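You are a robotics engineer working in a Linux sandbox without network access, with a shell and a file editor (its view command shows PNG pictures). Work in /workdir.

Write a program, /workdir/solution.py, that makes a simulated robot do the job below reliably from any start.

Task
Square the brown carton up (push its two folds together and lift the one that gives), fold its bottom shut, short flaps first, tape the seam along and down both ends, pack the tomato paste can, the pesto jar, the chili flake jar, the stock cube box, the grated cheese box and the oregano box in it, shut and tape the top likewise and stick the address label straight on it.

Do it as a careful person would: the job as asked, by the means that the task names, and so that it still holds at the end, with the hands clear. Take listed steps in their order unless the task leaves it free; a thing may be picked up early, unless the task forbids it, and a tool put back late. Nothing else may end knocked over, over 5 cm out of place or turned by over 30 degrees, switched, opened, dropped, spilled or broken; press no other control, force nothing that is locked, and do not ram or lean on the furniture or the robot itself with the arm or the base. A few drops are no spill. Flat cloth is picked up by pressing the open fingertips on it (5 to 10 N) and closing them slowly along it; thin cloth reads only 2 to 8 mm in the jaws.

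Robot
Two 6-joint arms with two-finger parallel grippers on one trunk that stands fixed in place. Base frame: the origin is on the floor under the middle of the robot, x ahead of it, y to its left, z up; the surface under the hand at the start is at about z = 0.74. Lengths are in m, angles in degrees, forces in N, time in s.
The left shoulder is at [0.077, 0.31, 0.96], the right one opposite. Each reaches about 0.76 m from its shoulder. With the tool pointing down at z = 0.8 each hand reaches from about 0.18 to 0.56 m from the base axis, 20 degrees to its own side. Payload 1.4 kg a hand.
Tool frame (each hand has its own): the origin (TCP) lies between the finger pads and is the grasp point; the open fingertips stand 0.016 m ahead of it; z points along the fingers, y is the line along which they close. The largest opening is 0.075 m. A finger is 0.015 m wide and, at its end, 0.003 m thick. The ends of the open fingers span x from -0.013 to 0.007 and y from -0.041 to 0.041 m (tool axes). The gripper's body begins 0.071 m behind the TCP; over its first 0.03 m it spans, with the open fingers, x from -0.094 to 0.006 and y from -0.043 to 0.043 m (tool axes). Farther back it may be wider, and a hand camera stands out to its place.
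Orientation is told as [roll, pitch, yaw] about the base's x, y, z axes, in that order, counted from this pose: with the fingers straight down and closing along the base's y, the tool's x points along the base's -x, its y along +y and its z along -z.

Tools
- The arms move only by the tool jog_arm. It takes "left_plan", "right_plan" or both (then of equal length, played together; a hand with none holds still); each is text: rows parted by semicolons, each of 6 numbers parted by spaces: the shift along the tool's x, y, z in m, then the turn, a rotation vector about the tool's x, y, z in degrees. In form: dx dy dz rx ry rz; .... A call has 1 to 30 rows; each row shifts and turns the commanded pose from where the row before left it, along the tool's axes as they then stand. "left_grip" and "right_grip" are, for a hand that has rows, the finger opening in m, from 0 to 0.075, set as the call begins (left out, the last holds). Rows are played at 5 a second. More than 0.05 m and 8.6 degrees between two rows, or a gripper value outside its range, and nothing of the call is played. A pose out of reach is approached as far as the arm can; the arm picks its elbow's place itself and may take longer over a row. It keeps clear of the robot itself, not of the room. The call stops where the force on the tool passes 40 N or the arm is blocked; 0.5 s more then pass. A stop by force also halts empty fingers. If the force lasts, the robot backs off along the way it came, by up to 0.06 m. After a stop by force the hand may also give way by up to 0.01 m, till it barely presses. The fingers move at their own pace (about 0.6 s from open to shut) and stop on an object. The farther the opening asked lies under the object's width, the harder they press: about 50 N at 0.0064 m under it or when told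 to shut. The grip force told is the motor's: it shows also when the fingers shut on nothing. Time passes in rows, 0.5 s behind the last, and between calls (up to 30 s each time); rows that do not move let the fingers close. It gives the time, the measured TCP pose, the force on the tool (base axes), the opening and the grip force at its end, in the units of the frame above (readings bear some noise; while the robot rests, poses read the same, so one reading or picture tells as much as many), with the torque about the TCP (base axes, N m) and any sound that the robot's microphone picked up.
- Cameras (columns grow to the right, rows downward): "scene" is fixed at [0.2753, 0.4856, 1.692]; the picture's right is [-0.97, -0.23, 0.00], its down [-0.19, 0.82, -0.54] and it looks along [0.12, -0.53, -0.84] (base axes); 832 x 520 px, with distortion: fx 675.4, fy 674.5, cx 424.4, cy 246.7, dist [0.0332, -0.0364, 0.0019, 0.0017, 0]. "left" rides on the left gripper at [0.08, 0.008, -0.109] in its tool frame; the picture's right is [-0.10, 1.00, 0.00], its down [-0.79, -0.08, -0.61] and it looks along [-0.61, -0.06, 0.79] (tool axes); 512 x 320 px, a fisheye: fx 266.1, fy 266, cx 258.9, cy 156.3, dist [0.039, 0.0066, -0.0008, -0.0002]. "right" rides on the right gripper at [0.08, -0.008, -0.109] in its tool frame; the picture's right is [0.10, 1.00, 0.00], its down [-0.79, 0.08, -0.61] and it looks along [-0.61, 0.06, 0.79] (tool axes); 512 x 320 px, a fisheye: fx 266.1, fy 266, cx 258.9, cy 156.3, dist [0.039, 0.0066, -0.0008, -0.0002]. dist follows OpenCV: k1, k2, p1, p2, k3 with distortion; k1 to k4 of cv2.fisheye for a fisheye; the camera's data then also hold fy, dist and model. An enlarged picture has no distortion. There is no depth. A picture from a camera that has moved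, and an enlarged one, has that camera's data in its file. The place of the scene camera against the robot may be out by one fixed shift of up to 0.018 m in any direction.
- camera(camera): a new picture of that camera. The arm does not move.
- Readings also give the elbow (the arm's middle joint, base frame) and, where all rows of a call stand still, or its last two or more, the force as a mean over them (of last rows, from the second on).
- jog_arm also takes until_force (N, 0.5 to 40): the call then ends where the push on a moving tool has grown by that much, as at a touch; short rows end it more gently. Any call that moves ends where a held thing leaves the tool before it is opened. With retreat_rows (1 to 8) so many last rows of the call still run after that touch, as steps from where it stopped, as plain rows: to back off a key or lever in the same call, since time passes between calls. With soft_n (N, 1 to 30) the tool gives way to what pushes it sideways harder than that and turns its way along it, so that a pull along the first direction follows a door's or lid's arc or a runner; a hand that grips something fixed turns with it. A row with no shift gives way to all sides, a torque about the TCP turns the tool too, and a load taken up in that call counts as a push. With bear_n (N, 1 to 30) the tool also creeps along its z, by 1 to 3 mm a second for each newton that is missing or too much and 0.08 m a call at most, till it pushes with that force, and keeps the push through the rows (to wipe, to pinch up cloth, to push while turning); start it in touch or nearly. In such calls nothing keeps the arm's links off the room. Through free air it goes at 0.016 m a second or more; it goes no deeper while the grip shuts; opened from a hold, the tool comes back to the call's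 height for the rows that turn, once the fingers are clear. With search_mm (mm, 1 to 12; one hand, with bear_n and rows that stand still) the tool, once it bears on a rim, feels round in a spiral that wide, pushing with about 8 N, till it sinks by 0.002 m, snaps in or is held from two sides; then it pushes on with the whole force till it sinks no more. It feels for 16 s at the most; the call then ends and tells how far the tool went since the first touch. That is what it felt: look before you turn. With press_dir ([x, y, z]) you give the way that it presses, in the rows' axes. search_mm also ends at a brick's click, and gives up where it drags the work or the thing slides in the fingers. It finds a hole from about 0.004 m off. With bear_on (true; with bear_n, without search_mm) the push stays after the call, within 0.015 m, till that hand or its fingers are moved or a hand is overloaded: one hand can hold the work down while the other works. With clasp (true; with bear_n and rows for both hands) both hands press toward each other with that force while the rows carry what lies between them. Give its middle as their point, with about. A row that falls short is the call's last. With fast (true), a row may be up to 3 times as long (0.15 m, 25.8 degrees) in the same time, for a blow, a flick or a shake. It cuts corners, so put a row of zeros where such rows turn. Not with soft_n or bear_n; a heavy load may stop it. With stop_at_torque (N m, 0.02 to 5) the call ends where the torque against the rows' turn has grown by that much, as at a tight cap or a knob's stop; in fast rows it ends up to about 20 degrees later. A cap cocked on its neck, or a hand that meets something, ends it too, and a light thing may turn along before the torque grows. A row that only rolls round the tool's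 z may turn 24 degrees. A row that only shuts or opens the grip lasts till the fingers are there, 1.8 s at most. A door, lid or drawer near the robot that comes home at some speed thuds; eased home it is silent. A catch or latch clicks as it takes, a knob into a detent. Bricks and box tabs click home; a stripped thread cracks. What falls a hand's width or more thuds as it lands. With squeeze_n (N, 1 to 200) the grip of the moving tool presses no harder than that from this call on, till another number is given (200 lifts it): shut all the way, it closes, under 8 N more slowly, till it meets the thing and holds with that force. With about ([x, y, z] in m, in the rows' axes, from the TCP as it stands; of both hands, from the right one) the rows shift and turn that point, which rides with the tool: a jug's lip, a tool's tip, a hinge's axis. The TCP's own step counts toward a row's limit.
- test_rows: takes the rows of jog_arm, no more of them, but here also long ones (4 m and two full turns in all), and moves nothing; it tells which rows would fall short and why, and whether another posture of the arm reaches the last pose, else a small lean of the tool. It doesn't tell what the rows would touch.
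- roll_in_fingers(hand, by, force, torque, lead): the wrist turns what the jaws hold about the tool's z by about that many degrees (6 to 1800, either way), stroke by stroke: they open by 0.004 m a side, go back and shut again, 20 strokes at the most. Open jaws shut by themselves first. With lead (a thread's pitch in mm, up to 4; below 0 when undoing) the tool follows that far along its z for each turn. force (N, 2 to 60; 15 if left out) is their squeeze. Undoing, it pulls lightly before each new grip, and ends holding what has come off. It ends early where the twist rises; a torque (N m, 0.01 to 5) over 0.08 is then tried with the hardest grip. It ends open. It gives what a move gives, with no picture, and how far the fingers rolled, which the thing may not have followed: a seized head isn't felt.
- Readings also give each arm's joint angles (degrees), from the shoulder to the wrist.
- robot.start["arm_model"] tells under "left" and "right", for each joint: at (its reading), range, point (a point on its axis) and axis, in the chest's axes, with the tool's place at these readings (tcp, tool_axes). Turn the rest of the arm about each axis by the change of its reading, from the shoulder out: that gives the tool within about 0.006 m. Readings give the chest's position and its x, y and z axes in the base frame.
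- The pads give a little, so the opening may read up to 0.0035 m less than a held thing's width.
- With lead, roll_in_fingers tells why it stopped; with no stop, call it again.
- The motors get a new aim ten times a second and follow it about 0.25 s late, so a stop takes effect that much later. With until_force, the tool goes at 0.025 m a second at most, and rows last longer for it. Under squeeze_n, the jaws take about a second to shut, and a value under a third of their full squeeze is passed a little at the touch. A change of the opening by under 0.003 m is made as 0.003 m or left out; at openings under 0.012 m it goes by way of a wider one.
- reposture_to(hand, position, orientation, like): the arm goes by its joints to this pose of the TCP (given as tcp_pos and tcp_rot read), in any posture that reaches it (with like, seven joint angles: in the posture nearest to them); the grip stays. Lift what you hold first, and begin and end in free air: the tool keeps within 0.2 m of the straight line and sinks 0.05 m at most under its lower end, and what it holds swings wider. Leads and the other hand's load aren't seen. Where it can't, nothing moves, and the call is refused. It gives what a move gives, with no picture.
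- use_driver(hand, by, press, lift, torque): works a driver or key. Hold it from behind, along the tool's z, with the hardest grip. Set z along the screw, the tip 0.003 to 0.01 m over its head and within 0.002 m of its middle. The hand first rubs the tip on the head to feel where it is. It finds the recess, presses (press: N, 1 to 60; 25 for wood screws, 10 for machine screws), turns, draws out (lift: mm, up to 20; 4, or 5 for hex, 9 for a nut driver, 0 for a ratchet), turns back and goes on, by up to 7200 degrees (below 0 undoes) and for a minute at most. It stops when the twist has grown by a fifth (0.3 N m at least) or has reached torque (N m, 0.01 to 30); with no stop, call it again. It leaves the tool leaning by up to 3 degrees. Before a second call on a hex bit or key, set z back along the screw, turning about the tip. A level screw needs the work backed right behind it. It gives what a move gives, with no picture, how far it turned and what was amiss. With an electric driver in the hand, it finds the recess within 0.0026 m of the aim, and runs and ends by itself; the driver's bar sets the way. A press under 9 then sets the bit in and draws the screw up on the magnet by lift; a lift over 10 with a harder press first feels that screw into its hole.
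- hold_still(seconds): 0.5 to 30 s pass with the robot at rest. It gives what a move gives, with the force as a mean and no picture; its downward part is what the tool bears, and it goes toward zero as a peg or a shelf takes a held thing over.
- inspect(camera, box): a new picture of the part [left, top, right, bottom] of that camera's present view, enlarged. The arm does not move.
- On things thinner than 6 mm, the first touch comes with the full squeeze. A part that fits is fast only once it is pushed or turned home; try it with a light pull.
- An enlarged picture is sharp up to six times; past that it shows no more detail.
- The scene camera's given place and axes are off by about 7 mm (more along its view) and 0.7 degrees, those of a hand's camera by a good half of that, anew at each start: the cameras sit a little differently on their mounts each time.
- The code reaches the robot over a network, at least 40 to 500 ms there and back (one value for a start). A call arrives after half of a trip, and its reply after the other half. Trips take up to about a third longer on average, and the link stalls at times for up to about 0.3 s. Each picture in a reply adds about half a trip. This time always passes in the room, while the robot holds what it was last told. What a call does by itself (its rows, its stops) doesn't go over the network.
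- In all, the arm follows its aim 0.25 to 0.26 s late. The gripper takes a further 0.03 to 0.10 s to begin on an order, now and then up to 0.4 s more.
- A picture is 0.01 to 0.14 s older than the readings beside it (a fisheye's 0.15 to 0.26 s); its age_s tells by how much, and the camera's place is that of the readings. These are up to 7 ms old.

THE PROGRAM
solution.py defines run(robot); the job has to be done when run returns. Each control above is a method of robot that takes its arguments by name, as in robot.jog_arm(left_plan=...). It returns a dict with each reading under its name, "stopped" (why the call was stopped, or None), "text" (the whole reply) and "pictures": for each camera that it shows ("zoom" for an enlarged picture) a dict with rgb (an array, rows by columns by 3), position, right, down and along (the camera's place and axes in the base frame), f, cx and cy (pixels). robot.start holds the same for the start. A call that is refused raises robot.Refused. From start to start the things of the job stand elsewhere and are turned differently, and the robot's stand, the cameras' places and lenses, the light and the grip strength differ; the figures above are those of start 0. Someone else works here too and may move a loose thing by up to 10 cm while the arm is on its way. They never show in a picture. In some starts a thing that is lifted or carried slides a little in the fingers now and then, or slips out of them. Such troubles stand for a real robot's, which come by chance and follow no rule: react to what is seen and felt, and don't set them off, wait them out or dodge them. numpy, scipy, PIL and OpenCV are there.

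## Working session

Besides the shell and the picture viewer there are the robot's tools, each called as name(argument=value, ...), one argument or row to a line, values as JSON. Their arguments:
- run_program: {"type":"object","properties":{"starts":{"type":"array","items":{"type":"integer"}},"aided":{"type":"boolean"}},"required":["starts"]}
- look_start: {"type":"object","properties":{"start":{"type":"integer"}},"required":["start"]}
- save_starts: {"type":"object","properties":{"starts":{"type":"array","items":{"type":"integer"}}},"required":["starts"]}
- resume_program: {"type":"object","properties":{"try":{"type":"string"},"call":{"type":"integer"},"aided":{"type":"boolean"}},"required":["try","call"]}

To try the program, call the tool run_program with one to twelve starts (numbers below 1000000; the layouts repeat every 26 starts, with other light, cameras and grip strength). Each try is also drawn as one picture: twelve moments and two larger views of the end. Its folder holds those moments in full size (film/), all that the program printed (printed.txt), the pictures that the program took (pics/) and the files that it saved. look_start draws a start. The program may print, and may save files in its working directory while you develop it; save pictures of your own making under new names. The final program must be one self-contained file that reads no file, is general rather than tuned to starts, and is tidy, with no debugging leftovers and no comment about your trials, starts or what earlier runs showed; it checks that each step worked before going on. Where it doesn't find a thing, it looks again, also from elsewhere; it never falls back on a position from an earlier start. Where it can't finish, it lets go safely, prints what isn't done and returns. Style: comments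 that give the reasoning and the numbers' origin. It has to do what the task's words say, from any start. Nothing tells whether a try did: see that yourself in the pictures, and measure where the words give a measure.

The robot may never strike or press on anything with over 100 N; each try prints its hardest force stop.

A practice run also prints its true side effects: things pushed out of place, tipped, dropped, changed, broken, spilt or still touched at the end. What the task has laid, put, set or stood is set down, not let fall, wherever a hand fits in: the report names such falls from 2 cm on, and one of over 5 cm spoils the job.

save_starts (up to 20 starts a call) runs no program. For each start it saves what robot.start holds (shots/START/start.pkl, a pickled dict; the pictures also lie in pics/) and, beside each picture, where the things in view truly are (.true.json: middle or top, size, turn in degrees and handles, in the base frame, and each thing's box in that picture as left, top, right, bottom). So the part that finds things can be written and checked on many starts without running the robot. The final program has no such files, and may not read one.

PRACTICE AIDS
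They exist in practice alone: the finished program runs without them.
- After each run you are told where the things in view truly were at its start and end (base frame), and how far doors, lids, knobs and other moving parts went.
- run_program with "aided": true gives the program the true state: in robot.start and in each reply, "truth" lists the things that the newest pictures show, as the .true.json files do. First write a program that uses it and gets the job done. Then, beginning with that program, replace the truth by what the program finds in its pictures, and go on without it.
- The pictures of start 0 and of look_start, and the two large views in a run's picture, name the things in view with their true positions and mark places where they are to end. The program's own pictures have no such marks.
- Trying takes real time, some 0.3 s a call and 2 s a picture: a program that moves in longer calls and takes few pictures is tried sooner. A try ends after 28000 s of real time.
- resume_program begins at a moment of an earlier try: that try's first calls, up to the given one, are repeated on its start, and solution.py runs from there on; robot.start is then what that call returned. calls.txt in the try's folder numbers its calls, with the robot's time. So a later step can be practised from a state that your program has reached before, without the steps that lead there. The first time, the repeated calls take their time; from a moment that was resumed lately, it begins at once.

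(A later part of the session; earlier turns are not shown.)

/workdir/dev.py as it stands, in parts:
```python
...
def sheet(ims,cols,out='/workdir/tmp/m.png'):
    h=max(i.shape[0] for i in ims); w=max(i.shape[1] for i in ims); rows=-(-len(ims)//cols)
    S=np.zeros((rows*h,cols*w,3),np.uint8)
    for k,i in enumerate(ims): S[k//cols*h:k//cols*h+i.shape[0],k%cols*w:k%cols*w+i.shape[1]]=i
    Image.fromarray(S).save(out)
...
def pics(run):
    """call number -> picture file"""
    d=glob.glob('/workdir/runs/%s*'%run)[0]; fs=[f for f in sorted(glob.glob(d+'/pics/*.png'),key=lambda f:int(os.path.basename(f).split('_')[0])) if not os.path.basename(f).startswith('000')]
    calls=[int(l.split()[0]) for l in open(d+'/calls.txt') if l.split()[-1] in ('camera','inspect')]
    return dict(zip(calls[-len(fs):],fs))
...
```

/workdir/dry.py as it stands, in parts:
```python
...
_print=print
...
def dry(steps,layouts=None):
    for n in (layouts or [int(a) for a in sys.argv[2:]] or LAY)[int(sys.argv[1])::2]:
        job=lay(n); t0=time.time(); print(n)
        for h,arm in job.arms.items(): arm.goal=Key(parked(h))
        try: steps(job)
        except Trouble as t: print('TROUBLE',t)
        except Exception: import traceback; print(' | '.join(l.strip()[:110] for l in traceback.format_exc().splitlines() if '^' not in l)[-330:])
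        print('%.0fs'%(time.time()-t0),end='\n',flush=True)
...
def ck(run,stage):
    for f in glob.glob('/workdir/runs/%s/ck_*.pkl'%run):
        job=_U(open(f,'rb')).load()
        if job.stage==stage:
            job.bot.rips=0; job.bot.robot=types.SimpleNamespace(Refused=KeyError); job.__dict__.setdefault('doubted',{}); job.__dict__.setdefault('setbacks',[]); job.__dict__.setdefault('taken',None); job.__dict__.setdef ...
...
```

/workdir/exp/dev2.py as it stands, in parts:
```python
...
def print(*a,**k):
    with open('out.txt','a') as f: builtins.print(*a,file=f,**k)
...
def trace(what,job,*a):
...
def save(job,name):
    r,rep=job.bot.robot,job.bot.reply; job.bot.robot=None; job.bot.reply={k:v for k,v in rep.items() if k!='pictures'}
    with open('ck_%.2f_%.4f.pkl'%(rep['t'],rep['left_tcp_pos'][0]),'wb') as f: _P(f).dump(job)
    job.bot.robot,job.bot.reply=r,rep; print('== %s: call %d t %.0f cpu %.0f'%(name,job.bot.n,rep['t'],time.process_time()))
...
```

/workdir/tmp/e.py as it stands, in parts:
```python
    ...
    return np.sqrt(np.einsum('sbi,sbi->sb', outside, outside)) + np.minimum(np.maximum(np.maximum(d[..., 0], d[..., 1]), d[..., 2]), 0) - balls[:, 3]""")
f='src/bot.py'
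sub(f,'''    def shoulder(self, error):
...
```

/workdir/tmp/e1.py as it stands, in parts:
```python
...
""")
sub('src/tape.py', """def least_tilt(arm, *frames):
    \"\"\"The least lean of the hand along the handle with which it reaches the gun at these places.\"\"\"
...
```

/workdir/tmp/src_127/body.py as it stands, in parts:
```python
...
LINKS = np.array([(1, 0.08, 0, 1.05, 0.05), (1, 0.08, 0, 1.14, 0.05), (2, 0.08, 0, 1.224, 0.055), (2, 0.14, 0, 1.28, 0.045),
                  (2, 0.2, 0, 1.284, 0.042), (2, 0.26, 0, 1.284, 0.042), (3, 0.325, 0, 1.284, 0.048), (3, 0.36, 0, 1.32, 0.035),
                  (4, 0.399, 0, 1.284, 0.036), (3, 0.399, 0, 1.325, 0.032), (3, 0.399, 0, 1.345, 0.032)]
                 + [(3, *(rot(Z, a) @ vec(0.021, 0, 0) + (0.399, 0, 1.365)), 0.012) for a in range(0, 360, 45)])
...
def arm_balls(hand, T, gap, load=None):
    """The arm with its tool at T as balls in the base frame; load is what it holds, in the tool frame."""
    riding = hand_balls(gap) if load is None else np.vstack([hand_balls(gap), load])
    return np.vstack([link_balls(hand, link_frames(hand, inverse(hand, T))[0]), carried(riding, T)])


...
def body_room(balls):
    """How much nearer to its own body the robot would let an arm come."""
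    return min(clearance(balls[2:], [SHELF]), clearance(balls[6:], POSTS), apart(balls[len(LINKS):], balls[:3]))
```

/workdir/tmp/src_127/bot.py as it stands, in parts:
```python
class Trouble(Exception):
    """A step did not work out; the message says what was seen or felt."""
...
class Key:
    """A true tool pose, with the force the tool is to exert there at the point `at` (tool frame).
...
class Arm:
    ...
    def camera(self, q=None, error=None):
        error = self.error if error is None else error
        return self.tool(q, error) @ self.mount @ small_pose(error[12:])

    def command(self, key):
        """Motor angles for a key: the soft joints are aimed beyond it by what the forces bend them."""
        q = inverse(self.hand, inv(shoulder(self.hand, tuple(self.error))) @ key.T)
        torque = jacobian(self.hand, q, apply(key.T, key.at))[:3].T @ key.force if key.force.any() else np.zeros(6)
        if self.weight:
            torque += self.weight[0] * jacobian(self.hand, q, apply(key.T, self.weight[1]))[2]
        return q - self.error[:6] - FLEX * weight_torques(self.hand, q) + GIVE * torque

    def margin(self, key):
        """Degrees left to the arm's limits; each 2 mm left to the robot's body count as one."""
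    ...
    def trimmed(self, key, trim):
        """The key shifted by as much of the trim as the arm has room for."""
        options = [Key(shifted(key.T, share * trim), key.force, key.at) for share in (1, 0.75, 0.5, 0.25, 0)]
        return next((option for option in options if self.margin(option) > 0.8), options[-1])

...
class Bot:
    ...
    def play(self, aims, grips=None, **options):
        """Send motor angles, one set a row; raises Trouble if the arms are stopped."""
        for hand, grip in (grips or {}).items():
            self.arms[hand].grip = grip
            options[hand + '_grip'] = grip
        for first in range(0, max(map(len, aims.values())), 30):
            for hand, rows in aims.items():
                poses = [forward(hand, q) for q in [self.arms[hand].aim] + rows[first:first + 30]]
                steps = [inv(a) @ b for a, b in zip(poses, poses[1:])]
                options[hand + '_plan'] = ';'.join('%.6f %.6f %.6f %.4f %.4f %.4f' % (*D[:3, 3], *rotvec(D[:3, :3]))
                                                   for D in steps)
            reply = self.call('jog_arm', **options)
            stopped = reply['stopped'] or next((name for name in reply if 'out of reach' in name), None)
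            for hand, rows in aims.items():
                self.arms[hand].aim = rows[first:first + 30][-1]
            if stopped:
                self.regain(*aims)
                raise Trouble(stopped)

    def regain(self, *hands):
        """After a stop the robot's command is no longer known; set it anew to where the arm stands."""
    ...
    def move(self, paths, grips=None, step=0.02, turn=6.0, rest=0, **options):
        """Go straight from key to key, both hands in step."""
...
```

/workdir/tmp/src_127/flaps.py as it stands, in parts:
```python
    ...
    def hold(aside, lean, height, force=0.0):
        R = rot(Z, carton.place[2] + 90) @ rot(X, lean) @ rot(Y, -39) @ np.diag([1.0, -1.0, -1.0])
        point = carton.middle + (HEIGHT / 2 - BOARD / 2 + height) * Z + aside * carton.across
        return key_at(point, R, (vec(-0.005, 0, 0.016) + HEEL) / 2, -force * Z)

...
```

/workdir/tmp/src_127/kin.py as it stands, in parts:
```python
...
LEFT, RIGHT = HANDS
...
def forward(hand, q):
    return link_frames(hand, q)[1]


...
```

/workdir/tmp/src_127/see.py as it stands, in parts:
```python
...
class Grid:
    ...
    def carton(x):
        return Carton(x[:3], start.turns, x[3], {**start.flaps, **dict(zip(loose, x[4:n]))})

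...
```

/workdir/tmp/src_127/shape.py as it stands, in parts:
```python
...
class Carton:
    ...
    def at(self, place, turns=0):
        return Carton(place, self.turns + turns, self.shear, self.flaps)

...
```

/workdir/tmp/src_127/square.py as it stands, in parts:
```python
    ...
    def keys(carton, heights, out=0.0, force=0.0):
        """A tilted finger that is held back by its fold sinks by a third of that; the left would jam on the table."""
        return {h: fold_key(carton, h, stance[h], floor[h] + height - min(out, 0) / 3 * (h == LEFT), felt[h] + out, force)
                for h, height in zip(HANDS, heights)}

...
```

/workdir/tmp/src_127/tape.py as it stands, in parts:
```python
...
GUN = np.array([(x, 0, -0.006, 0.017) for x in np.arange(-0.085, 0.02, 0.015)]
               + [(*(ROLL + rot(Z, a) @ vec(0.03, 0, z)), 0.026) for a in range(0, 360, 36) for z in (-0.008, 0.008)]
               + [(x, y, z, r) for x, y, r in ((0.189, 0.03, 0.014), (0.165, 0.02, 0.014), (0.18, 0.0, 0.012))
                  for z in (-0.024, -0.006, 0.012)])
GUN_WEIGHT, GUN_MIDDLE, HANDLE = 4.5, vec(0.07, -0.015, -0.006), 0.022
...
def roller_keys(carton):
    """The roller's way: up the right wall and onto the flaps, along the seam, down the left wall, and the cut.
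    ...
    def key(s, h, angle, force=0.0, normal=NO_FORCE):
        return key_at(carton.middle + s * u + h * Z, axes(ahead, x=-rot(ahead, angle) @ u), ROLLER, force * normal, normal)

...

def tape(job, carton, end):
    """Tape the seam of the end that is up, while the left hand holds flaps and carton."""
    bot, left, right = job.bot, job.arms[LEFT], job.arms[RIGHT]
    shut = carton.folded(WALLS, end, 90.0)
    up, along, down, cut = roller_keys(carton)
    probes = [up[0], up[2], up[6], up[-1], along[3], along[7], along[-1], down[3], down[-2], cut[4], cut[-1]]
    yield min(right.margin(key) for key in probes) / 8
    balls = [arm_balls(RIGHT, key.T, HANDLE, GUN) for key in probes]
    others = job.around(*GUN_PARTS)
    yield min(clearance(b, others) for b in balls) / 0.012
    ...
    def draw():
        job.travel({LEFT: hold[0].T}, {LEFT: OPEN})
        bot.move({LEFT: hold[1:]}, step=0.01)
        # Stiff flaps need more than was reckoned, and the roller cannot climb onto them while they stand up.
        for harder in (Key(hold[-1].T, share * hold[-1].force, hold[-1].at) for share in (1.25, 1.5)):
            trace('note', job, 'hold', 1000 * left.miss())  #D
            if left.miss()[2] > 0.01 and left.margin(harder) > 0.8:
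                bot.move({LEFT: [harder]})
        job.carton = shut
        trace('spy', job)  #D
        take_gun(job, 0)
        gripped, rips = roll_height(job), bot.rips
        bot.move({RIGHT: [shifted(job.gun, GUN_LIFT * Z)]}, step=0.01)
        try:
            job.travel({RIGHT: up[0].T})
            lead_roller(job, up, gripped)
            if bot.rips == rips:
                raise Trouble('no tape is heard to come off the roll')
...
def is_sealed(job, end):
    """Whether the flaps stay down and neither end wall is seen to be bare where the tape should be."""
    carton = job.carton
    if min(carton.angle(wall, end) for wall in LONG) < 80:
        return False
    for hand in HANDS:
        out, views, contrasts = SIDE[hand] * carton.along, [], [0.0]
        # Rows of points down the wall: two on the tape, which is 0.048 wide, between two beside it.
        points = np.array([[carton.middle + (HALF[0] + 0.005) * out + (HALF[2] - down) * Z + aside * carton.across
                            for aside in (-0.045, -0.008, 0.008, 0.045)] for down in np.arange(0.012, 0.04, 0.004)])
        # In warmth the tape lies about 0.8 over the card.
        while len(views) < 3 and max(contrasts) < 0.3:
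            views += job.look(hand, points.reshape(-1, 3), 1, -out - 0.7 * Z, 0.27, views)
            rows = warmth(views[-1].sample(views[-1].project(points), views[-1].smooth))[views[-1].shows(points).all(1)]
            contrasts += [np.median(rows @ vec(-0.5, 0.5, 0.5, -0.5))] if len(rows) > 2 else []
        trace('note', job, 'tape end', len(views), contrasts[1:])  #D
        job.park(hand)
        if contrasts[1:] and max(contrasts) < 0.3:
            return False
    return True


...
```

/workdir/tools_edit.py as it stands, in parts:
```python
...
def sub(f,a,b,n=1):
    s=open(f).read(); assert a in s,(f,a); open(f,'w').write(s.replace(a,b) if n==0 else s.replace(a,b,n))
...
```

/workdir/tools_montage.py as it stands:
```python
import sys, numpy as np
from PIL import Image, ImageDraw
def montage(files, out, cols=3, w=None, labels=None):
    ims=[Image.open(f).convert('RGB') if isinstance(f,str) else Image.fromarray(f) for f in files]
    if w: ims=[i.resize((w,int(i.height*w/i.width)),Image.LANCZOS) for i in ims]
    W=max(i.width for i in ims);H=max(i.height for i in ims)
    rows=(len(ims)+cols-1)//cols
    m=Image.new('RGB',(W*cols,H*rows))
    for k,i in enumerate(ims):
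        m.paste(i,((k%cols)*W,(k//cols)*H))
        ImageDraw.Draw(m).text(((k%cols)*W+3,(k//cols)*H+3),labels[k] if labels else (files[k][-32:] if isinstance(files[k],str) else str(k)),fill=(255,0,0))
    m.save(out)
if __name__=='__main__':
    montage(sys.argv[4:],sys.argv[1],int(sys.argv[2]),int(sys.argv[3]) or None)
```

```bash
cd /workdir && export PYTHONPATH=$PYTHONPATH:/workdir; cat > tmp/v1.py <<'EOF'
from dev import *
ims=[]
for run,calls in (('127_start209',(273,276,278,280,385)),('127_start207',(662,664,666)),('127_start202',(704,809,812,289))):
    P=pics(run)
    for c in calls:
        k=max(k for k in P if k<=c); ims.append(cv2.resize(np.array(Image.open(P[k]).convert('RGB')),None,fx=0.75,fy=0.75,interpolation=cv2.INTER_AREA))
sheet(ims,4)
EOF
python3 tmp/v1.py
```

```text
(no output)
```

View /workdir/tmp/m.png

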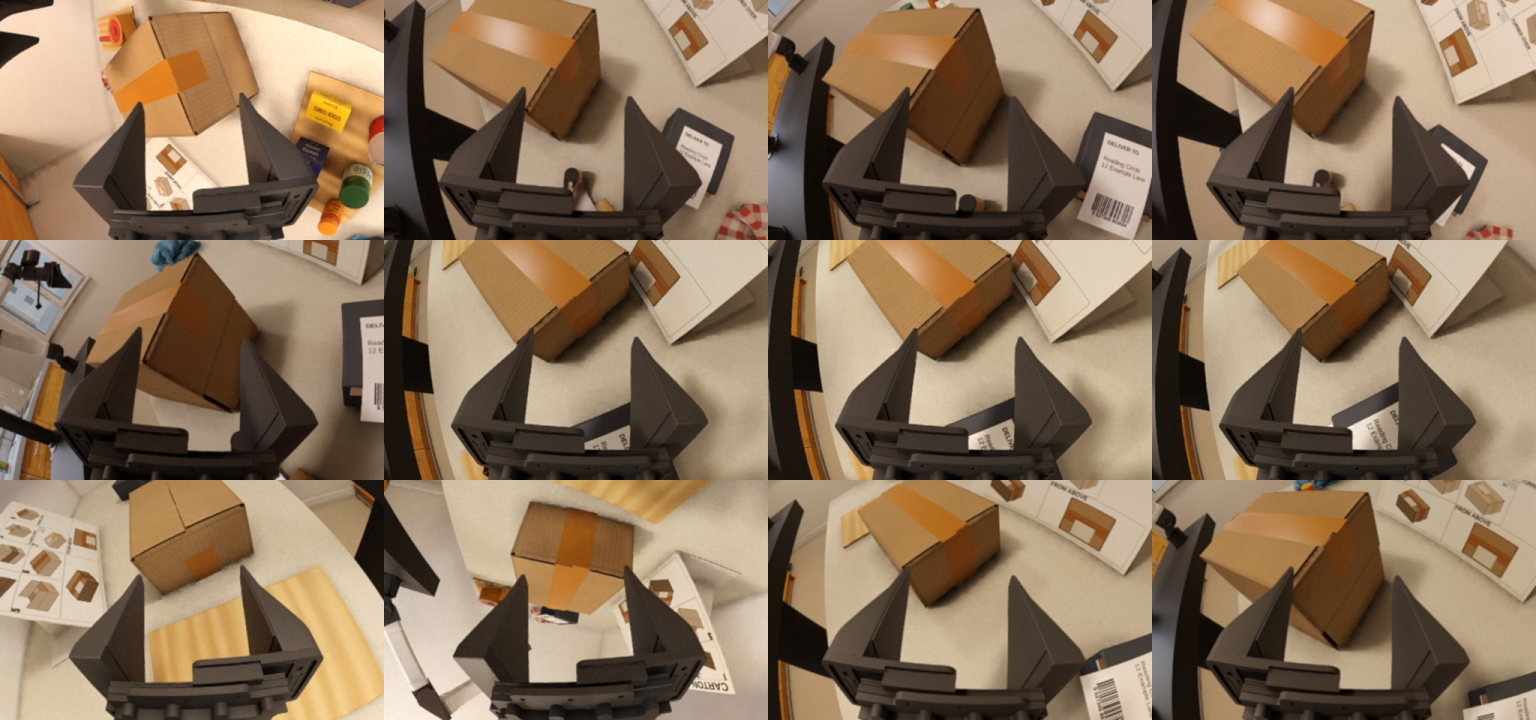

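```bash
cd /workdir && grep -h " hold " runs/127_*/out.txt | sed 's/.*hold//' | awk 'NR%2==1' | tr '\n' ' '; echo; grep -n "Q_LOW\|Q_HIGH" src/kin.py | head; grep -n "def joint_margin" -A8 src/kin.py; sed -n '/^def body_room/,$p' src/body.py | head -30; grep -h -A1 "STOP.*blocked;" runs/1[0-2]*/out.txt | grep aims | sed 's/.*rows; //' | cut -c1-170 | sort | uniq | tail -14
```

```text
 (-5.62,8.07,-0.307)  (-8.85,8.13,-0.988)  (-7.03,3.99,-0.912)  (-5.62,4.37,-0.73)  (-4.55,7.47,2.02)  (1.68,6.51,2.51)  (13.7,-7.39,23.1)  (-12.5,14.7,-3.84)  (-7.61,8.31,0.418)  (-10.1,4.9,-0.0632)  (-5.22,7.72,-0.315)  (-1.66,4.25,0.241)  (-10.7,6.58,3.11)  (-10.5,8.9,2.69)  (-10.9,7.86,0.815)  (-5.89,4.62,0.932)  (-0.556,3.44,2.36)  (-0.894,1.6,0.729)  (-7.25,6.81,-0.488)  (-6.66,9.51,-0.36)  (-4.04,8.76,3.23)  (-12.1,19,-2.65)  (-0.532,4.16,1.17) 
104:Q_LOW = vec(-148, -88, 2, -88, 2, -118)
105:Q_HIGH = vec(173, 118, 175, 88, 178, 118)
168:    return np.minimum(np.minimum(q - Q_LOW, Q_HIGH - q).min(-1), 500 * stretch - 1)
164:def joint_margin(q):
165-    """Degrees left to the nearest joint limit; each 2 mm that the arm can still stretch count as one."""
166-    bend = np.radians(q[..., 2]) - FOREARM_BEND
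167-    stretch = np.sign(bend) * (UPPER_ARM + FOREARM) * (1 - np.cos(bend / 2))
168-    return np.minimum(np.minimum(q - Q_LOW, Q_HIGH - q).min(-1), 500 * stretch - 1)
169-
170-
171-def each_moved(frames, points):
172-    return np.einsum('nij,nj->ni', frames[:, :3, :3], points) + frames[:, :3, 3]
def body_room(balls):
    """How much nearer to its own body the robot would let an arm come."""
    return min(clearance(balls[2:], [SHELF]), clearance(balls[6:], POSTS), apart(balls[len(LINKS):], balls[:3]))
aims -13,-5,143,-57,73,0 -12,2,147,-70,73,4 -12,8,151,-83,74,8 read -13,8,0,150,-74,73,8 tcp 498,-345,991 F 0,-1,-3 from -55,58,52,63,89,29
aims -28,-10,149,-51,71,3 -26,-15,157,-60,69,2 -24,-5,165,-84,73,7 read -25,-6,0,164,-73,72,7 tcp 423,-405,996 F -1,0,-4 from -55,63,36,75,89,27
aims -4,-11,147,-61,83,7 -3,-10,147,-62,84,7 -2,-10,148,-62,85,7 read -2,-10,0,147,-57,85,8 tcp 488,-294,1077 F -1,-1,-2 from -4,-11,147,-61,83,7
aims 29,56,75,10,49,17 29,56,75,10,49,17 29,56,75,10,49,17 read 26,56,0,76,15,73,10 tcp 527,6,773 F 1,1,0 from 27,56,75,16,68,14
```

```bash
cd /workdir && sed -n '1,/== 4 /p' runs/127_start203/out.txt | cut -c1-250 | grep -v "^ *[lr] [0-9]* rows" | tail -42
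```

```text
151 opening (0.446,-0.0649,0.131) -0.377
151 slide (0.502,-0.072,-12) 0.46
165 LOOK97 132,132,132 k0 495,-74,-9 sh2 1,0,0,2/2,-0,-0,6 
165 opening (0.495,-0.0741,-9.09) 0.743
169 close look (-0.00449,0.00164,0.127) {(14,40) (12,30)}
171 floor (0.741,0.742)
173 felt {-0.0024 -0.0024} 0.404
174 gave 0.00107
177 felt {-0.0027 -0.0025} 0.404
178 gave 0.000611
181 felt {-0.00258 -0.00274} 0.404
   STOP 182 stopped in row 12 (right hand): the arm was blocked (hand on something
Backing off: stopped in row 12 (right hand): the arm was blocked (hand on something outside); the commanded pose is now the measured one
196 LOOK97 116,116,-64 k0 500,-81,-7 sh2 0,0,1,0/0,0,-0,6 
196 opening (0.5,-0.081,-6.62) 0.1
196 slide (0.442,-0.072,-12) 0.702
209 LOOK97 108,108,107 k0 444,-73,-12 sh2 2,2,1,0/1,0,-0,6 
209 opening (0.444,-0.0732,-11.6) 0.1
209 slide (0.502,-0.06,0) 0.385
223 LOOK100 128,128,127 k0 504,-61,1 sh2 1,1,0,1/1,0,-0,5 
223 opening (0.504,-0.0606,1.09) 0.133
223 slide (0.482,-0.078,0) 0.385
236 LOOK94 105,105,112 k0 484,-76,0 sh2 1,0,1,2/1,1,1,3 
236 opening (0.484,-0.0761,0.178) 0.0867
240 close look (-0.00208,0.00121,0.0465) {(14,0) (12,40)}
242 floor (0.741,0.743)
244 felt {-0.00331 -0.00164} 0.404
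245 gave 0.0124
256 LOOK92 124,124,-73 k0 499,-76,-6 sh87 -1,1,1,1/1,0,1,1 
== 1 open the carton: call 256 t 604 cpu 189
256 tip_over (0.499,-0.0757,-6.41) 0.815
256 tumble (0.499,-0.0757,-6.41) (0.422,-0.06,0) 0.815
261 pinch left 2.5 (0.798,0.631,-0.251)
267 pinch right 2.5 (1.42,-0.147,-0.99)
272 pinch left 2.5 (-0.398,1.35,-0.988)
278 pinch left 2.5 (-0.612,2.3,-0.493)
283 pinch right 2.7 (1.2,-1.08,-1.06)
289 LOOK96 118,118,-34,-38 k1 420,-60,3 sh91 0,1,-3,2/3,-1,1,1 
== 2 stand it bottom up: call 289 t 670 cpu 195
289 fold (0.42,-0.0597,2.59) 0.435
311 LOOK85 102,102,53 k1 419,-59,3 sh90 2,88,-4,87/2,1,1,-1 
== 4 fold the short bottom flaps: call 311 t 724 cpu 210
```

```bash
cd /workdir && cat src/body.py | sed -n 1,60p | cut -c1-170; cat > tmp/v2.py <<'EOF'
import sys; sys.argv=['x','0']
exec(open('/workdir/dry.py').read())
job=ck('127_start202',16); c=job.carton.at((0.5,-0.121,4.25)); arm=job.arms[RIGHT]
up,along,down,cut=roller_keys(c)
for k in (up[0],up[6],up[-1],along[3],along[-1],cut[-1]): _print(np.round(arm.command(k)), np.round(k.T[:3,3],2))
for q in ((-13,8,150,-74,73,8),(-25,-6,164,-73,72,7),(-2,-10,147,-57,85,8),arm.command(up[0])):
    T=forward(RIGHT,np.array(q,float)); b=arm_balls(RIGHT,T,HANDLE,GUN); n=len(LINKS)
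    D=cdist(b[:,:3],b[:,:3])-b[:,3]-b[:,3:]
    _print(np.round(q),'hand-links',np.round(1000*D[n:-len(GUN),:n].min(0)),'gun-links',np.round(1000*D[-len(GUN):,:n].min(0)),'body',round(1000*body_room(b)))
EOF
export PYTHONPATH=$PYTHONPATH:/workdir; python3 tmp/v2.py; grep -n "^607\|^702" runs/127_start202/calls.txt | cut -c1-300
```

```text
OPEN = 0.075
TIP = vec(0.001, 0, 0.016)          # middle of the fingertips' end edge, tool frame


def finger_balls():
    """One finger as small balls (x, y outward from its pad, z, radius), measured on enlarged pictures."""
    balls = []
    for z in (0.0145, 0.008, 0.0, -0.008, -0.016, -0.024, -0.032, -0.04, -0.048):
        rear = np.interp(-z, (-0.016, 0.015, 0.03, 0.042), (-0.005, -0.04, -0.06, -0.095))
        thick = np.interp(-z, (-0.016, 0.045), (0.003, 0.024))
        for x in np.linspace(0.007, rear, int((0.007 - rear) / 0.009) + 2):
            radius = thick * np.interp(x, (rear, 0.007), (0.6, 1)) / 2
            balls.append((np.clip(x, rear + radius, 0.007 - radius), radius, z, radius))
    return np.array(balls)


FINGER = finger_balls()
# Rail plate, motor, the camera's stalk and the camera (tool frame).
PALM = np.array([(x, y, -0.067, 0.013) for x in np.linspace(-0.083, -0.005, 6) for y in np.linspace(-0.03, 0.03, 5)]
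                + [(-0.044, 0, z, 0.032) for z in np.arange(-0.1, -0.17, -0.015)]
                + [(x, 0, -0.125, 0.007) for x in np.arange(-0.005, 0.07, 0.01)]
                + [(0.08, 0, -0.115, 0.019)])
# Link number, place in the zero posture (y from the arm's plane) and radius; last the wrist motor's flat end.
LINKS = np.array([(1, 0.08, 0, 1.05, 0.05), (1, 0.08, 0, 1.14, 0.05), (2, 0.08, 0, 1.224, 0.055), (2, 0.14, 0, 1.28, 0.045),
                  (2, 0.2, 0, 1.284, 0.042), (2, 0.26, 0, 1.284, 0.042), (3, 0.325, 0, 1.284, 0.048), (3, 0.36, 0, 1.32, 0.035),
                  (4, 0.399, 0, 1.284, 0.036), (3, 0.399, 0, 1.325, 0.032), (3, 0.399, 0, 1.345, 0.032)]
                 + [(3, *(rot(Z, a) @ vec(0.021, 0, 0) + (0.399, 0, 1.365)), 0.012) for a in range(0, 360, 45)])


@functools.lru_cache(64)
def hand_balls(gap):
    fingers = [FINGER * [1, s, 1, 1] + [0, s * gap / 2, 0, 0] for s in (-1, 1)]
    return np.vstack(fingers + [PALM])


def link_balls(hand, frames):
    return np.column_stack([each_moved(frames[LINKS[:, 0].astype(int)], LINKS[:, 1:4] + 0.3 * SIDE[hand] * Y), LINKS[:, 4]])


def arm_balls(hand, T, gap, load=None):
    """The arm with its tool at T as balls in the base frame; load is what it holds, in the tool frame."""
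    riding = hand_balls(gap) if load is None else np.vstack([hand_balls(gap), load])
    return np.vstack([link_balls(hand, link_frames(hand, inverse(hand, T))[0]), carried(riding, T)])


def box(centre, size, yaw=0.0):
    return pose(centre, rot(Z, yaw)), np.asarray(size, float) / 2


def gaps(balls, solids):
    """Distance of each ball (columns) from each solid (rows); negative where they overlap.

    A solid is (pose, half sizes): a box, or with no second size a cylinder about its z.
    """
    frames, half = np.array([T for T, _ in solids]), np.array([h for _, h in solids])
    d = np.abs((balls[None, :, :3] - frames[:, None, :3, 3]) @ frames[:, :3, :3])
    turned_ones = half[:, 1] == 0
    d[turned_ones, :, 0] = np.hypot(d[turned_ones, :, 0], d[turned_ones, :, 1])
[-12.   8. 151. -77.  74.   8.] [ 0.52 -0.34  0.97]
[ -8.  -5. 147. -59.  71.  15.] [ 0.52 -0.32  1.02]
[ 13. -10. 145. -37.  99.  -4.] [ 0.51 -0.23  1.05]
[ 49.  16. 123. -49. 135. -31.] [ 0.5  -0.03  1.03]
[ 67.  73.  56. -47. 153. -77.] [0.48 0.2  0.91]
[ 65.  51.  71. -40. 151. -47.] [0.48 0.17 1.01]
[-13   8 150 -74  73   8] hand-links [170. 182. 213. 145.  92.  42.   0.  -9. -62. -23.  -3.  37.  38.  39.  41.  41.  41.  40.  39.] gun-links [332. 322. 327. 256. 219. 192. 167. 146. 107. 112. 113. 117. 119. 133. 148. 156. 154. 143. 127.] body 84
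[-25  -6 164 -73  72   7] hand-links [128. 164. 214. 146.  93.  43.   0.  -9. -62. -23.  -3.  37.  38.  39.  41.  41.  41.  40.  39.] gun-links [290. 303. 329. 257. 221. 193. 167. 146. 107. 111. 113. 117. 119. 132. 147. 156. 155. 143. 128.] body 20
[ -2 -10 147 -57  85   8] hand-links [182. 197. 229. 163. 108.  54.   0.  -9. -62. -23.  -3.  37.  38.  40.  41.  42.  41.  40.  39.] gun-links [346. 354. 367. 295. 250. 211. 169. 148. 107. 112. 113. 116. 122. 137. 151. 157. 152. 139. 124.] body 85
[-12.   8. 151. -77.  74.   8.] hand-links [167. 178. 210. 142.  89.  40.   0.  -9. -62. -23.  -3.  37.  38.  39.  41.  41.  41.  40.  39.] gun-links [326. 315. 319. 248. 213. 189. 167. 147. 107. 111. 113. 117. 119. 133. 148. 156. 154. 143. 127.] body 81
607:607 1199.5 s jog_arm
702:702 1358.2 s camera
```

```bash
cd /workdir && cat > solution.py <<'EOF'
def run(robot):
    robot.inspect(camera='scene', box=[330, 170, 650, 390])
    robot.camera(camera='left')
    robot.camera(camera='right')
EOF
sed -n '634,638p' runs/127_start202/calls.txt
```

```text
634 1250.4 s jog_arm
635 1252.5 s jog_arm
636 1253.5 s jog_arm
637 1254.6 s jog_arm
638 1258.1 s jog_arm
```

resume_program(
  try="127_start202",
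  call=637,
)

```text
start 202: the program ran to its end; ended at 1256 s after 3 calls; force stops 0; side effects: parcel back top is still touched; parcel front top is still touched; picture: runs/128_start202/film.png
truly, at the start (base frame, m): brown carton middle [0.438, -0.092, 0.742], turned -64.0 degrees; tomato paste can middle [0.361, 0.218, 0.78], turned -93.0 degrees; brown carton inside top [0.398, -0.112, 0.828], turned -64.0 degrees; pesto jar middle [0.459, 0.221, 0.782], turned -88.0 degrees; chili flake jar middle [0.557, 0.224, 0.784], turned -83.0 degrees; stock cube box middle [0.364, 0.118, 0.764], turned -89.0 degrees; grated cheese box middle [0.462, 0.121, 0.778], turned -84.0 degrees; oregano box middle [0.56, 0.124, 0.774], turned -90.0 degrees; address label middle [0.604, -0.494, 0.815], turned -112.0 degrees; brown carton left bottom flap middle [0.342, -0.1, 0.749], turned to 0.0 degrees (shut 90.0, open 0.0); brown carton front bottom flap middle [0.354, -0.133, 0.742], turned to 0.0 degrees (shut 90.0, open 0.0); brown carton left wall middle [0.423, -0.061, 0.749], turned to 2.0 degrees (shut 90.0, open 0.0); brown carton back bottom flap middle [0.428, -0.286, 0.752], turned to 0.0 degrees (shut 90.0, open 0.0); brown carton back wall middle [0.512, -0.245, 0.752], turned to 178.0 degrees (shut 90.0, open 0.0); brown carton left top flap middle [0.504, -0.022, 0.749], turned to 0.0 degrees (shut 90.0, open 0.0); brown carton front top flap middle [0.523, -0.051, 0.742], turned to 0.0 degrees (shut 90.0, open 0.0)
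truly, at the end (base frame, m): brown carton middle [0.584, -0.11, 0.792], turned -86.0 degrees; tomato paste can middle [0.531, -0.046, 0.778], turned 55.0 degrees; address label middle [0.604, -0.494, 0.815], turned -112.0 degrees; brown carton front top flap middle [0.542, -0.113, 0.849], turned to 81.6 degrees (shut 90.0, open 0.0); brown carton left top flap middle [0.494, -0.041, 0.839], turned to 89.6 degrees (shut 90.0, open 0.0); brown carton back top flap middle [0.455, -0.126, 0.844], turned to 88.2 degrees (shut 90.0, open 0.0); brown carton right top flap middle [0.502, -0.198, 0.839], turned to 89.7 degrees (shut 90.0, open 0.0); brown carton left wall middle [0.489, 0.002, 0.792], turned to 87.8 degrees (shut 90.0, open 0.0); brown carton back wall middle [0.412, -0.129, 0.792], turned to 92.2 degrees (shut 90.0, open 0.0); brown carton back bottom flap middle [0.455, -0.126, 0.742], turned to 90.0 degrees (shut 90.0, open 0.0); brown carton right wall middle [0.507, -0.241, 0.792], turned to 87.8 degrees (shut 90.0, open 0.0); red tape gun middle [0.356, -0.61, 0.778], turned 93.0 degrees; packing board middle [0.351, -0.629, 0.744], turned -87.0 degrees; goods board middle [0.461, 0.171, 0.744], turned -88.0 degrees; carton leaflet middle [0.835, -0.141, 0.873], turned -77.0 degrees; red napkin middle [0.619, -0.708, 0.758], its own corners [[0.614, -0.793, 0.741], [0.533, -0.675, 0.741], [0.562, -0.663, 0.741], [0.719, -0.675, 0.741]], 29% lying open
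truly, parts that move: brown carton left bottom flap turns from 90 (shut) to 0 (open) degrees: 0 at the start, -0.6 to 149.4 on the way, 89.7 at the end; brown carton front bottom flap turns from 90 (shut) to 0 (open) degrees: 0 at the start, 0 to 90.3 on the way, 90 at the end; brown carton left wall turns from 90 (shut) to 0 (open) degrees: 2 at the start, 2 to 135 on the way, 87.8 at the end; brown carton back bottom flap turns from 90 (shut) to 0 (open) degrees: 0 at the start, 0 to 90.3 on the way, 90 at the end; brown carton back wall turns from 90 (shut) to 0 (open) degrees: 178 at the start, 45 to 178 on the way, 92.2 at the end; brown carton left top flap turns from 90 (shut) to 0 (open) degrees: 0 at the start, -0.7 to 106.6 on the way, 89.6 at the end; brown carton front top flap turns from 90 (shut) to 0 (open) degrees: 0 at the start, -3.2 to 90.3 on the way, 81.6 at the end; brown carton back top flap turns from 90 (shut) to 0 (open) degrees: 0 at the start, 0 to 90.3 on the way, 88.2 at the end
```

```bash
cd /workdir && ls runs/128_start202/pics && python3 - <<'EOF'
from PIL import Image
import glob
fs=[f for f in sorted(glob.glob('/workdir/runs/128_start202/pics/*.png')) if '/000' not in f]
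ims=[Image.open(f).convert('RGB') for f in fs]
ims=[i.resize((int(i.width*320/i.height),320)) for i in ims]
m=Image.new('RGB',(sum(i.width for i in ims),320)); x=0
for i in ims: m.paste(i,(x,0)); x+=i.width
m.save('/workdir/tmp/m.png'); print(m.size)
EOF
```

```text
695_zoom.json
695_zoom.png
696_left.json
696_left.png
697_right.json
697_right.png
(1537, 320)
```

View /workdir/tmp/m.png

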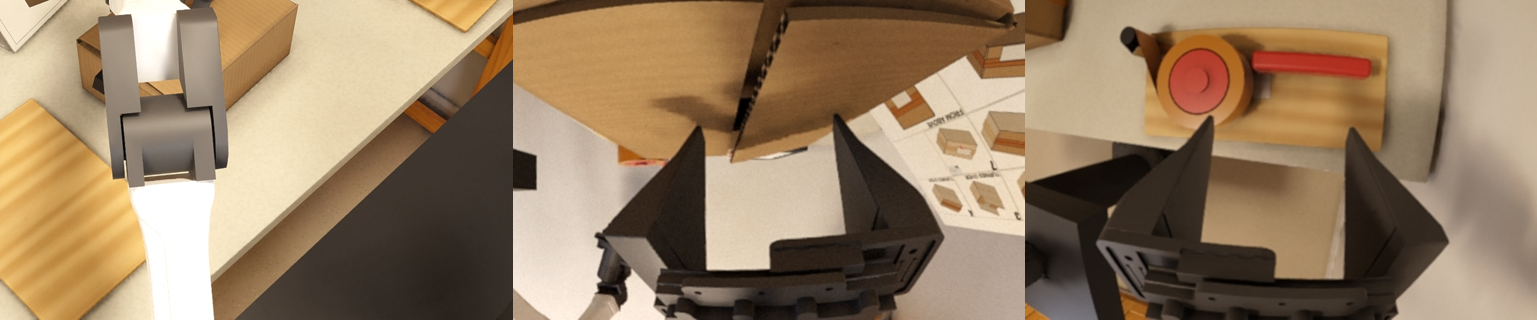

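```bash
cd /workdir && python3 - <<'EOF'
import sys; sys.path.insert(0,'/workdir')
from tools_edit import *
sub('src/tape.py', """        bot.move({LEFT: hold[1:]}, step=0.01)
        # Stiff flaps need more than was reckoned, and the roller cannot climb onto them while they stand up.
        for harder in (Key(hold[-1].T, share * hold[-1].force, hold[-1].at) for share in (1.25, 1.5)):
            trace('note', job, 'hold', 1000 * left.miss())  #D
            if left.miss()[2] > 0.01 and left.margin(harder) > 0.8:
                bot.move({LEFT: [harder]})
        job.carton = shut
""", """        hold_flaps(job, hold[1:])
        job.carton = shut
""")
sub('src/tape.py', """def tape(job, carton, end):
""", """def hold_flaps(job, keys):
    \"\"\"Press both long flaps down.  A hand that slides down the slope of one leaves it standing, and the roller
    could not climb onto it; then it tries again, harder and aiming aside by what it has slid.\"\"\"
    arm, trim = job.arms[LEFT], np.zeros(3)
    for share in (1, 1.15, 1.3):
        job.bot.move({LEFT: [arm.trimmed(Key(key.T, share * key.force, key.at), trim) for key in keys]}, step=0.01)
        miss = arm.miss(keys[-1])
        trace('note', job, 'hold', 1000 * miss)  #D
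        if miss[2] < 0.009:
            return
        trim -= 0.8 * miss * (1, 1, 0)
    if miss[2] > 0.016:
        raise Trouble('the long flaps do not go down')


def tape(job, carton, end):
""")
sub('src/tape.py', """        # In warmth the tape lies about 0.8 over the card.
        while len(views) < 3 and max(contrasts) < 0.3:""", """        # In warmth the tape lies 0.9 over the card in the light and 0.3 in the shade.
        while len(views) < 3 and max(contrasts) < 0.15:""")
sub('src/tape.py', "if contrasts[1:] and max(contrasts) < 0.3:", "if contrasts[1:] and max(contrasts) < 0.15:")
sub('src/bot.py', """            if stopped:
                self.regain(*aims)
                raise Trouble(stopped)
""", """            if stopped:
                self.regain(*aims)
                raise Trouble(stopped)
""")
EOF
sed -n '1,/^151 opening/p' runs/127_start203/out.txt | cut -c1-230 | grep -v "^ *[lr] [0-9]* rows" | tail -40; cat src/square.py
```

```text
Looking again: no flat carton in view
[edge 71][instruction 68][tape 68][label 54][gun 40][chili 58][grated 55][pesto 57][stock 50][tomato 36][oregano 71][goods 36]== 0 find the things: call 63 t 133 cpu 17
63 opening (0.433,-0.0651,4.35) 0.02
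63 slide (0.462,-0.072,-12) 0.702
Backing off: the left hand is held up at [0.46 0.03 0.75]
81 LOOK99 130,130,129 k0 440,-67,-0 sh3 2,0,0,-0/3,-0,-0,2 
81 opening (0.44,-0.0667,-0.0734) 0
81 slide (0.462,-0.072,-6) 0.743
   STOP 88 stopped in row 3 (left hand): the force on the tool passed its limit a
Backing off: stopped in row 3 (left hand): the force on the tool passed its limit at 41 N (the readings are from after the stop); the commanded pose is now the measured one
102 LOOK99 118,118,116 k0 441,-67,-0 sh2 1,0,1,2/2,-0,-0,3 
102 opening (0.441,-0.0672,-0.0583) 0
102 slide (0.502,-0.072,-12) 0.46
Backing off: the left hand is held up at [0.47 0.03 0.75]
119 LOOK99 112,112,111 k0 445,-65,0 sh2 2,0,1,2/1,0,-0,3 
119 opening (0.445,-0.0653,0.233) -0.326
119 slide (0.502,-0.072,-12) 0.46
   STOP 125 stopped in row 2 (left hand): the force on the tool passed its limit a
Backing off: stopped in row 2 (left hand): the force on the tool passed its limit at 41 N (the readings are from after the stop); the commanded pose is now the measured one
139 LOOK99 124,124,124 k0 447,-66,0 sh2 2,0,0,2/1,-0,-0,3 
139 opening (0.447,-0.0657,0.139) -0.48
Backing off: the arms find no way to do it
151 LOOK99 118,118 k0 446,-65,0 sh2 2,0,1,2/0,0,-0,4 
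151 opening (0.446,-0.0649,0.131) -0.377


# Tilts and leans to choose from.  The back of a shut finger stands upright at a tilt of 20 degrees.
STANCES = {LEFT: list(itertools.product((20, 14), range(0, 41, 10))), RIGHT: list(itertools.product((12,), range(0, 41, 10)))}


def shovel(carton, hand, tilt, lean):
    """Tool axes with the fingers tilted towards the carton's middle, and leaning away from the robot for reach."""
    return rot(Z, carton.place[2]) @ rot(Y, -lean) @ rot(X, -SIDE[hand] * tilt) @ DOWN


def fold_key(carton, hand, stance, height=0.0, out=0.0, force=0.0):
    """A fingertip against one of the two outer folds; the right one rises with the shear.

    The left hand pushes with the back of its shut fingers.  The right one is open and takes its fold
    between the fingers, to push with the outer one and later to press on top with the inner one.
    """
    tilt, lean = stance
    u, a = carton.along, math.radians(carton.shear)
    diagonal = (LENGTH + WIDTH * math.cos(a)) * u - WIDTH * math.sin(a) * Z
    point = carton.middle * (1, 1, 0) + SIDE[hand] * (diagonal @ u / 2 + out) * u + (TABLE + height) * Z
    corner = np.interp(lean, (0, 10), (0.001, 0.006))
    if hand == LEFT:
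        # Once the wall is steep the fingertip climbs it a little: pushed along the table, it would dig in.
        climb = np.interp(carton.shear, (25, 70), (0, 0.009))
        return key_at(point + climb * (Z - u / math.tan(a)), shovel(carton, hand, tilt + max(carton.shear - 50, 0) / 2, lean),
                      vec(corner, -0.003, 0.016), -force * u)
    return key_at(point + WIDTH * (math.sin(a) - math.sin(math.radians(FLAT))) * Z, shovel(carton, hand, tilt, lean),
                  vec(corner, -OPEN / 2, 0.016), force * (unit(diagonal) if carton.shear > 10 else u))


def crease_key(carton, stance, angle, force=NO_FORCE, lift=0.0):
    """The right hand's inner fingertip on the upper wall, 0.075 from its edge, with the walls sheared to that angle."""
    a, u = math.radians(angle), carton.along
    foot = carton.middle * (1, 1, 0) + (OPEN - HALF[0] + WIDTH / 2 * math.cos(math.radians(carton.shear))) * u
    return key_at(foot - WIDTH * math.cos(a) * u + (TABLE + 2 * BOARD + WIDTH * math.sin(a) + lift) * Z,
                  shovel(carton, RIGHT, np.clip(10 - 0.4 * (angle - 90), 0, 10), stance[1]),
                  vec(np.interp(stance[1], (0, 10), (0.001, 0.006)), OPEN / 2 + 0.0015, 0.016), force)


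def ease_of(job, hand, keys, gap):
    """Merit of going through these keys, for the joints and for the things around."""
    arm = job.arms[hand]
    merit = min(arm.margin(key) for key in keys) / 8
    return merit if merit < 0 else min(merit, *(clearance(arm.balls(key.T, gap), job.others()) / 0.008 for key in keys))


def open_carton(job, flat, goal):
    """Push the folds together and lift the right one, which gives; the carton ends square, at the goal."""
    bot = job.bot

    def state(angle):
        share = np.clip((angle - 30) / 55, 0, 1)
        drift = WIDTH / 2 * (math.cos(math.radians(flat.shear)) - math.cos(math.radians(min(angle, 30)))) * flat.along
        return Carton((1 - share) * (flat.place + drift) + share * goal, 0, angle)

    square, stance, gaps_of = Carton(goal, 0, 90.0), {}, {LEFT: 0.0, RIGHT: OPEN}
    yield min(job.footing(square), *(job.room(Carton(goal + 0.06 * square.along * (a > 90), 0, a)) for a in (90, 135)))
    for hand in HANDS:
        def merit(option):
            keys = [fold_key(flat, hand, option, h, 0.012) for h in (0.002, 0.05)]
            keys += [fold_key(state(a), hand, option, 0.003, 0, f) for a, f in ((7, 19), (30, 7), (60, 5), (88, 5))]
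            keys += [crease_key(square, option, a, -6 * Z, 0.004) for a in (90, 115, 140) if hand == RIGHT]
            # The robot takes an arm for blocked once a joint lags behind its command by about 23 degrees.
            lag = np.abs(job.arms[hand].command(keys[2]) - job.arms[hand].command(eased(keys[2]))).max()
            return min(ease_of(job, hand, keys, gaps_of[hand]), (21.5 - lag) / 2, 1.0) - option[1] / 400 + option[0] / 200 - 0.06

        stance[hand] = max(STANCES[hand], key=merit)
        yield merit(stance[hand])
    yield max(first_hold(job, square), 0.02)
    yield
    floor, felt = {h: 0.0 for h in HANDS}, {h: 0.0 for h in HANDS}

    def keys(carton, heights, out=0.0, force=0.0):
        """A tilted finger that is held back by its fold sinks by a third of that; the left would jam on the table."""
        return {h: fold_key(carton, h, stance[h], floor[h] + height - min(out, 0) / 3 * (h == LEFT), felt[h] + out, force)
                for h, height in zip(HANDS, heights)}

    def go(*moments, **options):
        bot.move({h: [m[h] for m in moments] for h in HANDS}, **options)

    def tip(hand):
        return apply(job.arms[hand].tool(), job.arms[hand].goal.at)

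    def span():
        return np.linalg.norm(tip(LEFT) - tip(RIGHT))

    job.travel({h: key.T for h, key in keys(flat, (0.05, 0.05), 0.012).items()}, gaps_of, rest=2)
    seen = fit_carton([bot.picture(hand) for hand in HANDS], flat, 0.01, 0.01)[2]
    trace('note', job, 'close look', seen.place - flat.place, stance)  #D
    if np.any(np.abs(np.array([flat.along, flat.across]) @ (seen.middle - flat.middle)) > (0.007, 0.02)) or abs(seen.place[2] - flat.place[2]) > 3:
        raise Trouble('the flat carton has been moved')
    go(keys(flat, (0.008, 0.008), 0.012))
    # Along its fingers a hand is stiff, up to 10 N a millimetre; so it is the wrists that press the tips down.
    go({h: Key(key.T, -4 * Z, key.at) for h, key in keys(flat, (-0.002, -0.002), 0.014).items()}, step=0.004)
    floor.update({h: np.clip(tip(h)[2] - TABLE, -0.003, 0.002) for h in HANDS})
    trace('note', job, 'floor', [tip(h)[2] for h in HANDS])  #D
    # The right fold stands 7 to 14 mm over the table; a fingertip higher than 9 mm slips over it.
    # It gives at 10 to 20 N, and needs less the farther it has opened.
    for height, most in ((0.0055, 21), (0.005, 25), (0.0065, 29)):
        heights = 0.0005, height
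        # Force without contact would swing the soft wrists up and over the folds, so touch them first.
        go(keys(flat, (0.002, height), 0.012), keys(flat, heights, -0.01), step=0.004)
        for hand, key in keys(flat, heights).items():
            felt[hand] += SIDE[hand] * job.arms[hand].miss(key) @ flat.along
        go(*[keys(flat, heights, -0.008 * (1 - force / 8), force) for force in (2, 4, 6, 8)])
        before = span()
        trace('note', job, 'felt', felt, before)  #D
        if abs(before - LENGTH - WIDTH) > 0.016:
            raise Trouble('a fingertip has missed its fold')
        go(*[keys(state(angle), heights, 0, force) for angle, force in
             ((6, 8), (6, most), *[(7.4, most)] * 3, (10, most - 2), (14, most - 5), (19, 11), (25, 9), (30, 8))], step=0.005)
        trace('note', job, 'gave', before - span())  #D
        # At 30 degrees the folds are 13.5 mm nearer each other.
        if before - span() > 0.007:
            break
        go(keys(flat, heights, 0, 7), keys(flat, heights), keys(flat, heights, 0.012), step=0.01)
    else:
        raise Trouble('neither fold gives')
    go(*[keys(state(angle), heights, 0, 5) for angle in (40, 50, 60, 70, 80, 88)], step=0.015)
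    job.carton = square = square.at(goal + (felt[LEFT] - felt[RIGHT]) / 2 * square.along)
    bot.move({RIGHT: [crease_key(square, stance[RIGHT], 90, 3 * square.along, 0.006),
                      crease_key(square, stance[RIGHT], 90, 3 * square.along - 8 * Z)]}, step=0.005)
    left = job.arms[LEFT].goal
    bot.move({LEFT: [eased(left), eased(left, 0.008 * square.along + 0.02 * Z), eased(left, 0.015 * square.along + 0.09 * Z)]})
    job.park(LEFT)
    overbend(job, square, stance[RIGHT], 9)


def overbend(job, carton, stance, seconds):
    """Shear the lying carton on to its creases' stop at 135 degrees and hold it there.

    Friction under the fingertip draws the upper wall along, so nothing has to hold the carton back.
    The creases take a set with time: after nine seconds they spring back to square.
    """
    u = carton.along
    job.bot.move({RIGHT: [crease_key(carton, stance, a, (3 * u - 8 * Z) * max(0, (130 - a) / 40) - 4 * Z * min(1, (a - 90) / 40))
                          for a in range(95, 141, 5)]})
    job.bot.wait(seconds)
    job.bot.move({RIGHT: [crease_key(carton, stance, a, NO_FORCE, 0.004) for a in range(135, 89, -5)]})
    job.bot.move({RIGHT: [eased(crease_key(carton, (0, stance[1] + 10), 90), 0.035 * Z - 0.015 * u)]})


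def too_near(place):
    """By about how much a lying carton is too near the robot for a hand to take its flaps and tip it."""
    return max(0.0, 0.497 + 0.0022 * place[2] - place[0])


def opening(job, flat):
    """Open the carton where it lies, and draw it meanwhile to where there is room to crease it."""
    for hand, gap in ((LEFT, 0.0), (RIGHT, OPEN)):
        yield max(ease_of(job, hand, [fold_key(flat, hand, stance, 0.002, 0.012)], gap) for stance in STANCES[hand])
    goals = sorted((flat.place + (x, y, phi) for x in (-0.025, 0, 0.025) for y in (-0.04, 0, 0.04) for phi in (0, -6)),
                   key=lambda goal: np.linalg.norm((goal - flat.place) * (1, 1, 0.002)) + 3 * too_near(goal))
    merit, goal, step = best_of(((goal, open_carton(job, flat, goal)) for goal in goals), 8)
    yield merit
    yield
    job.expect(step, Carton(goal, 0, 88.0), Carton(flat.place))


def drag(job, flat, goal):
    """Slide the flat carton under two fingertips; their rubber holds better than the table does."""
    ways = [flat.at(flat.place + share * (goal.place - flat.place)) for share in np.linspace(0, 1, 6)]
    yield min(job.room(way) for way in ways[1:]) + 0.5
    keys = {}
    for hand, arm in job.arms.items():
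        points = [way.middle + SIDE[hand] * 0.1 * way.along for way in ways]
        pull = 2.5 * unit(points[-1] - points[0] + 1e-6 * X)
        touches = [Touch(point, -Z, pull - 6 * Z, [TABLE_TOP], rot(Z, way.place[2] - flat.place[2])) for point, way in zip(points, ways)]
        # Slanted fingers give way to a top that is higher than thought; upright ones would jam on it.
        keys[hand], merit = fingertip_keys(arm, touches, job.others() + TRUNK + [box(flat.middle, (0.3, 0.01, 0.7), flat.place[2])],
                                           (1.0,), slant=(22, 55), firm=Z)
        yield merit
    yield
    job.travel({h: eased(keys[h][0], 0.03 * Z).T for h in HANDS}, {h: 0.0 for h in HANDS})
    job.bot.move({h: [eased(keys[h][0], -0.003 * Z), Key(keys[h][0].T, -6 * Z, keys[h][0].at)] for h in HANDS}, step=0.008)
    job.bot.steer({h: keys[h][1:] + [Key(keys[h][-1].T, -6 * Z, keys[h][-1].at, Z)] for h in HANDS}, 0.6, step=0.008)
    job.bot.move({h: [eased(keys[h][-1]), eased(keys[h][-1], 0.04 * Z)] for h in HANDS})
```

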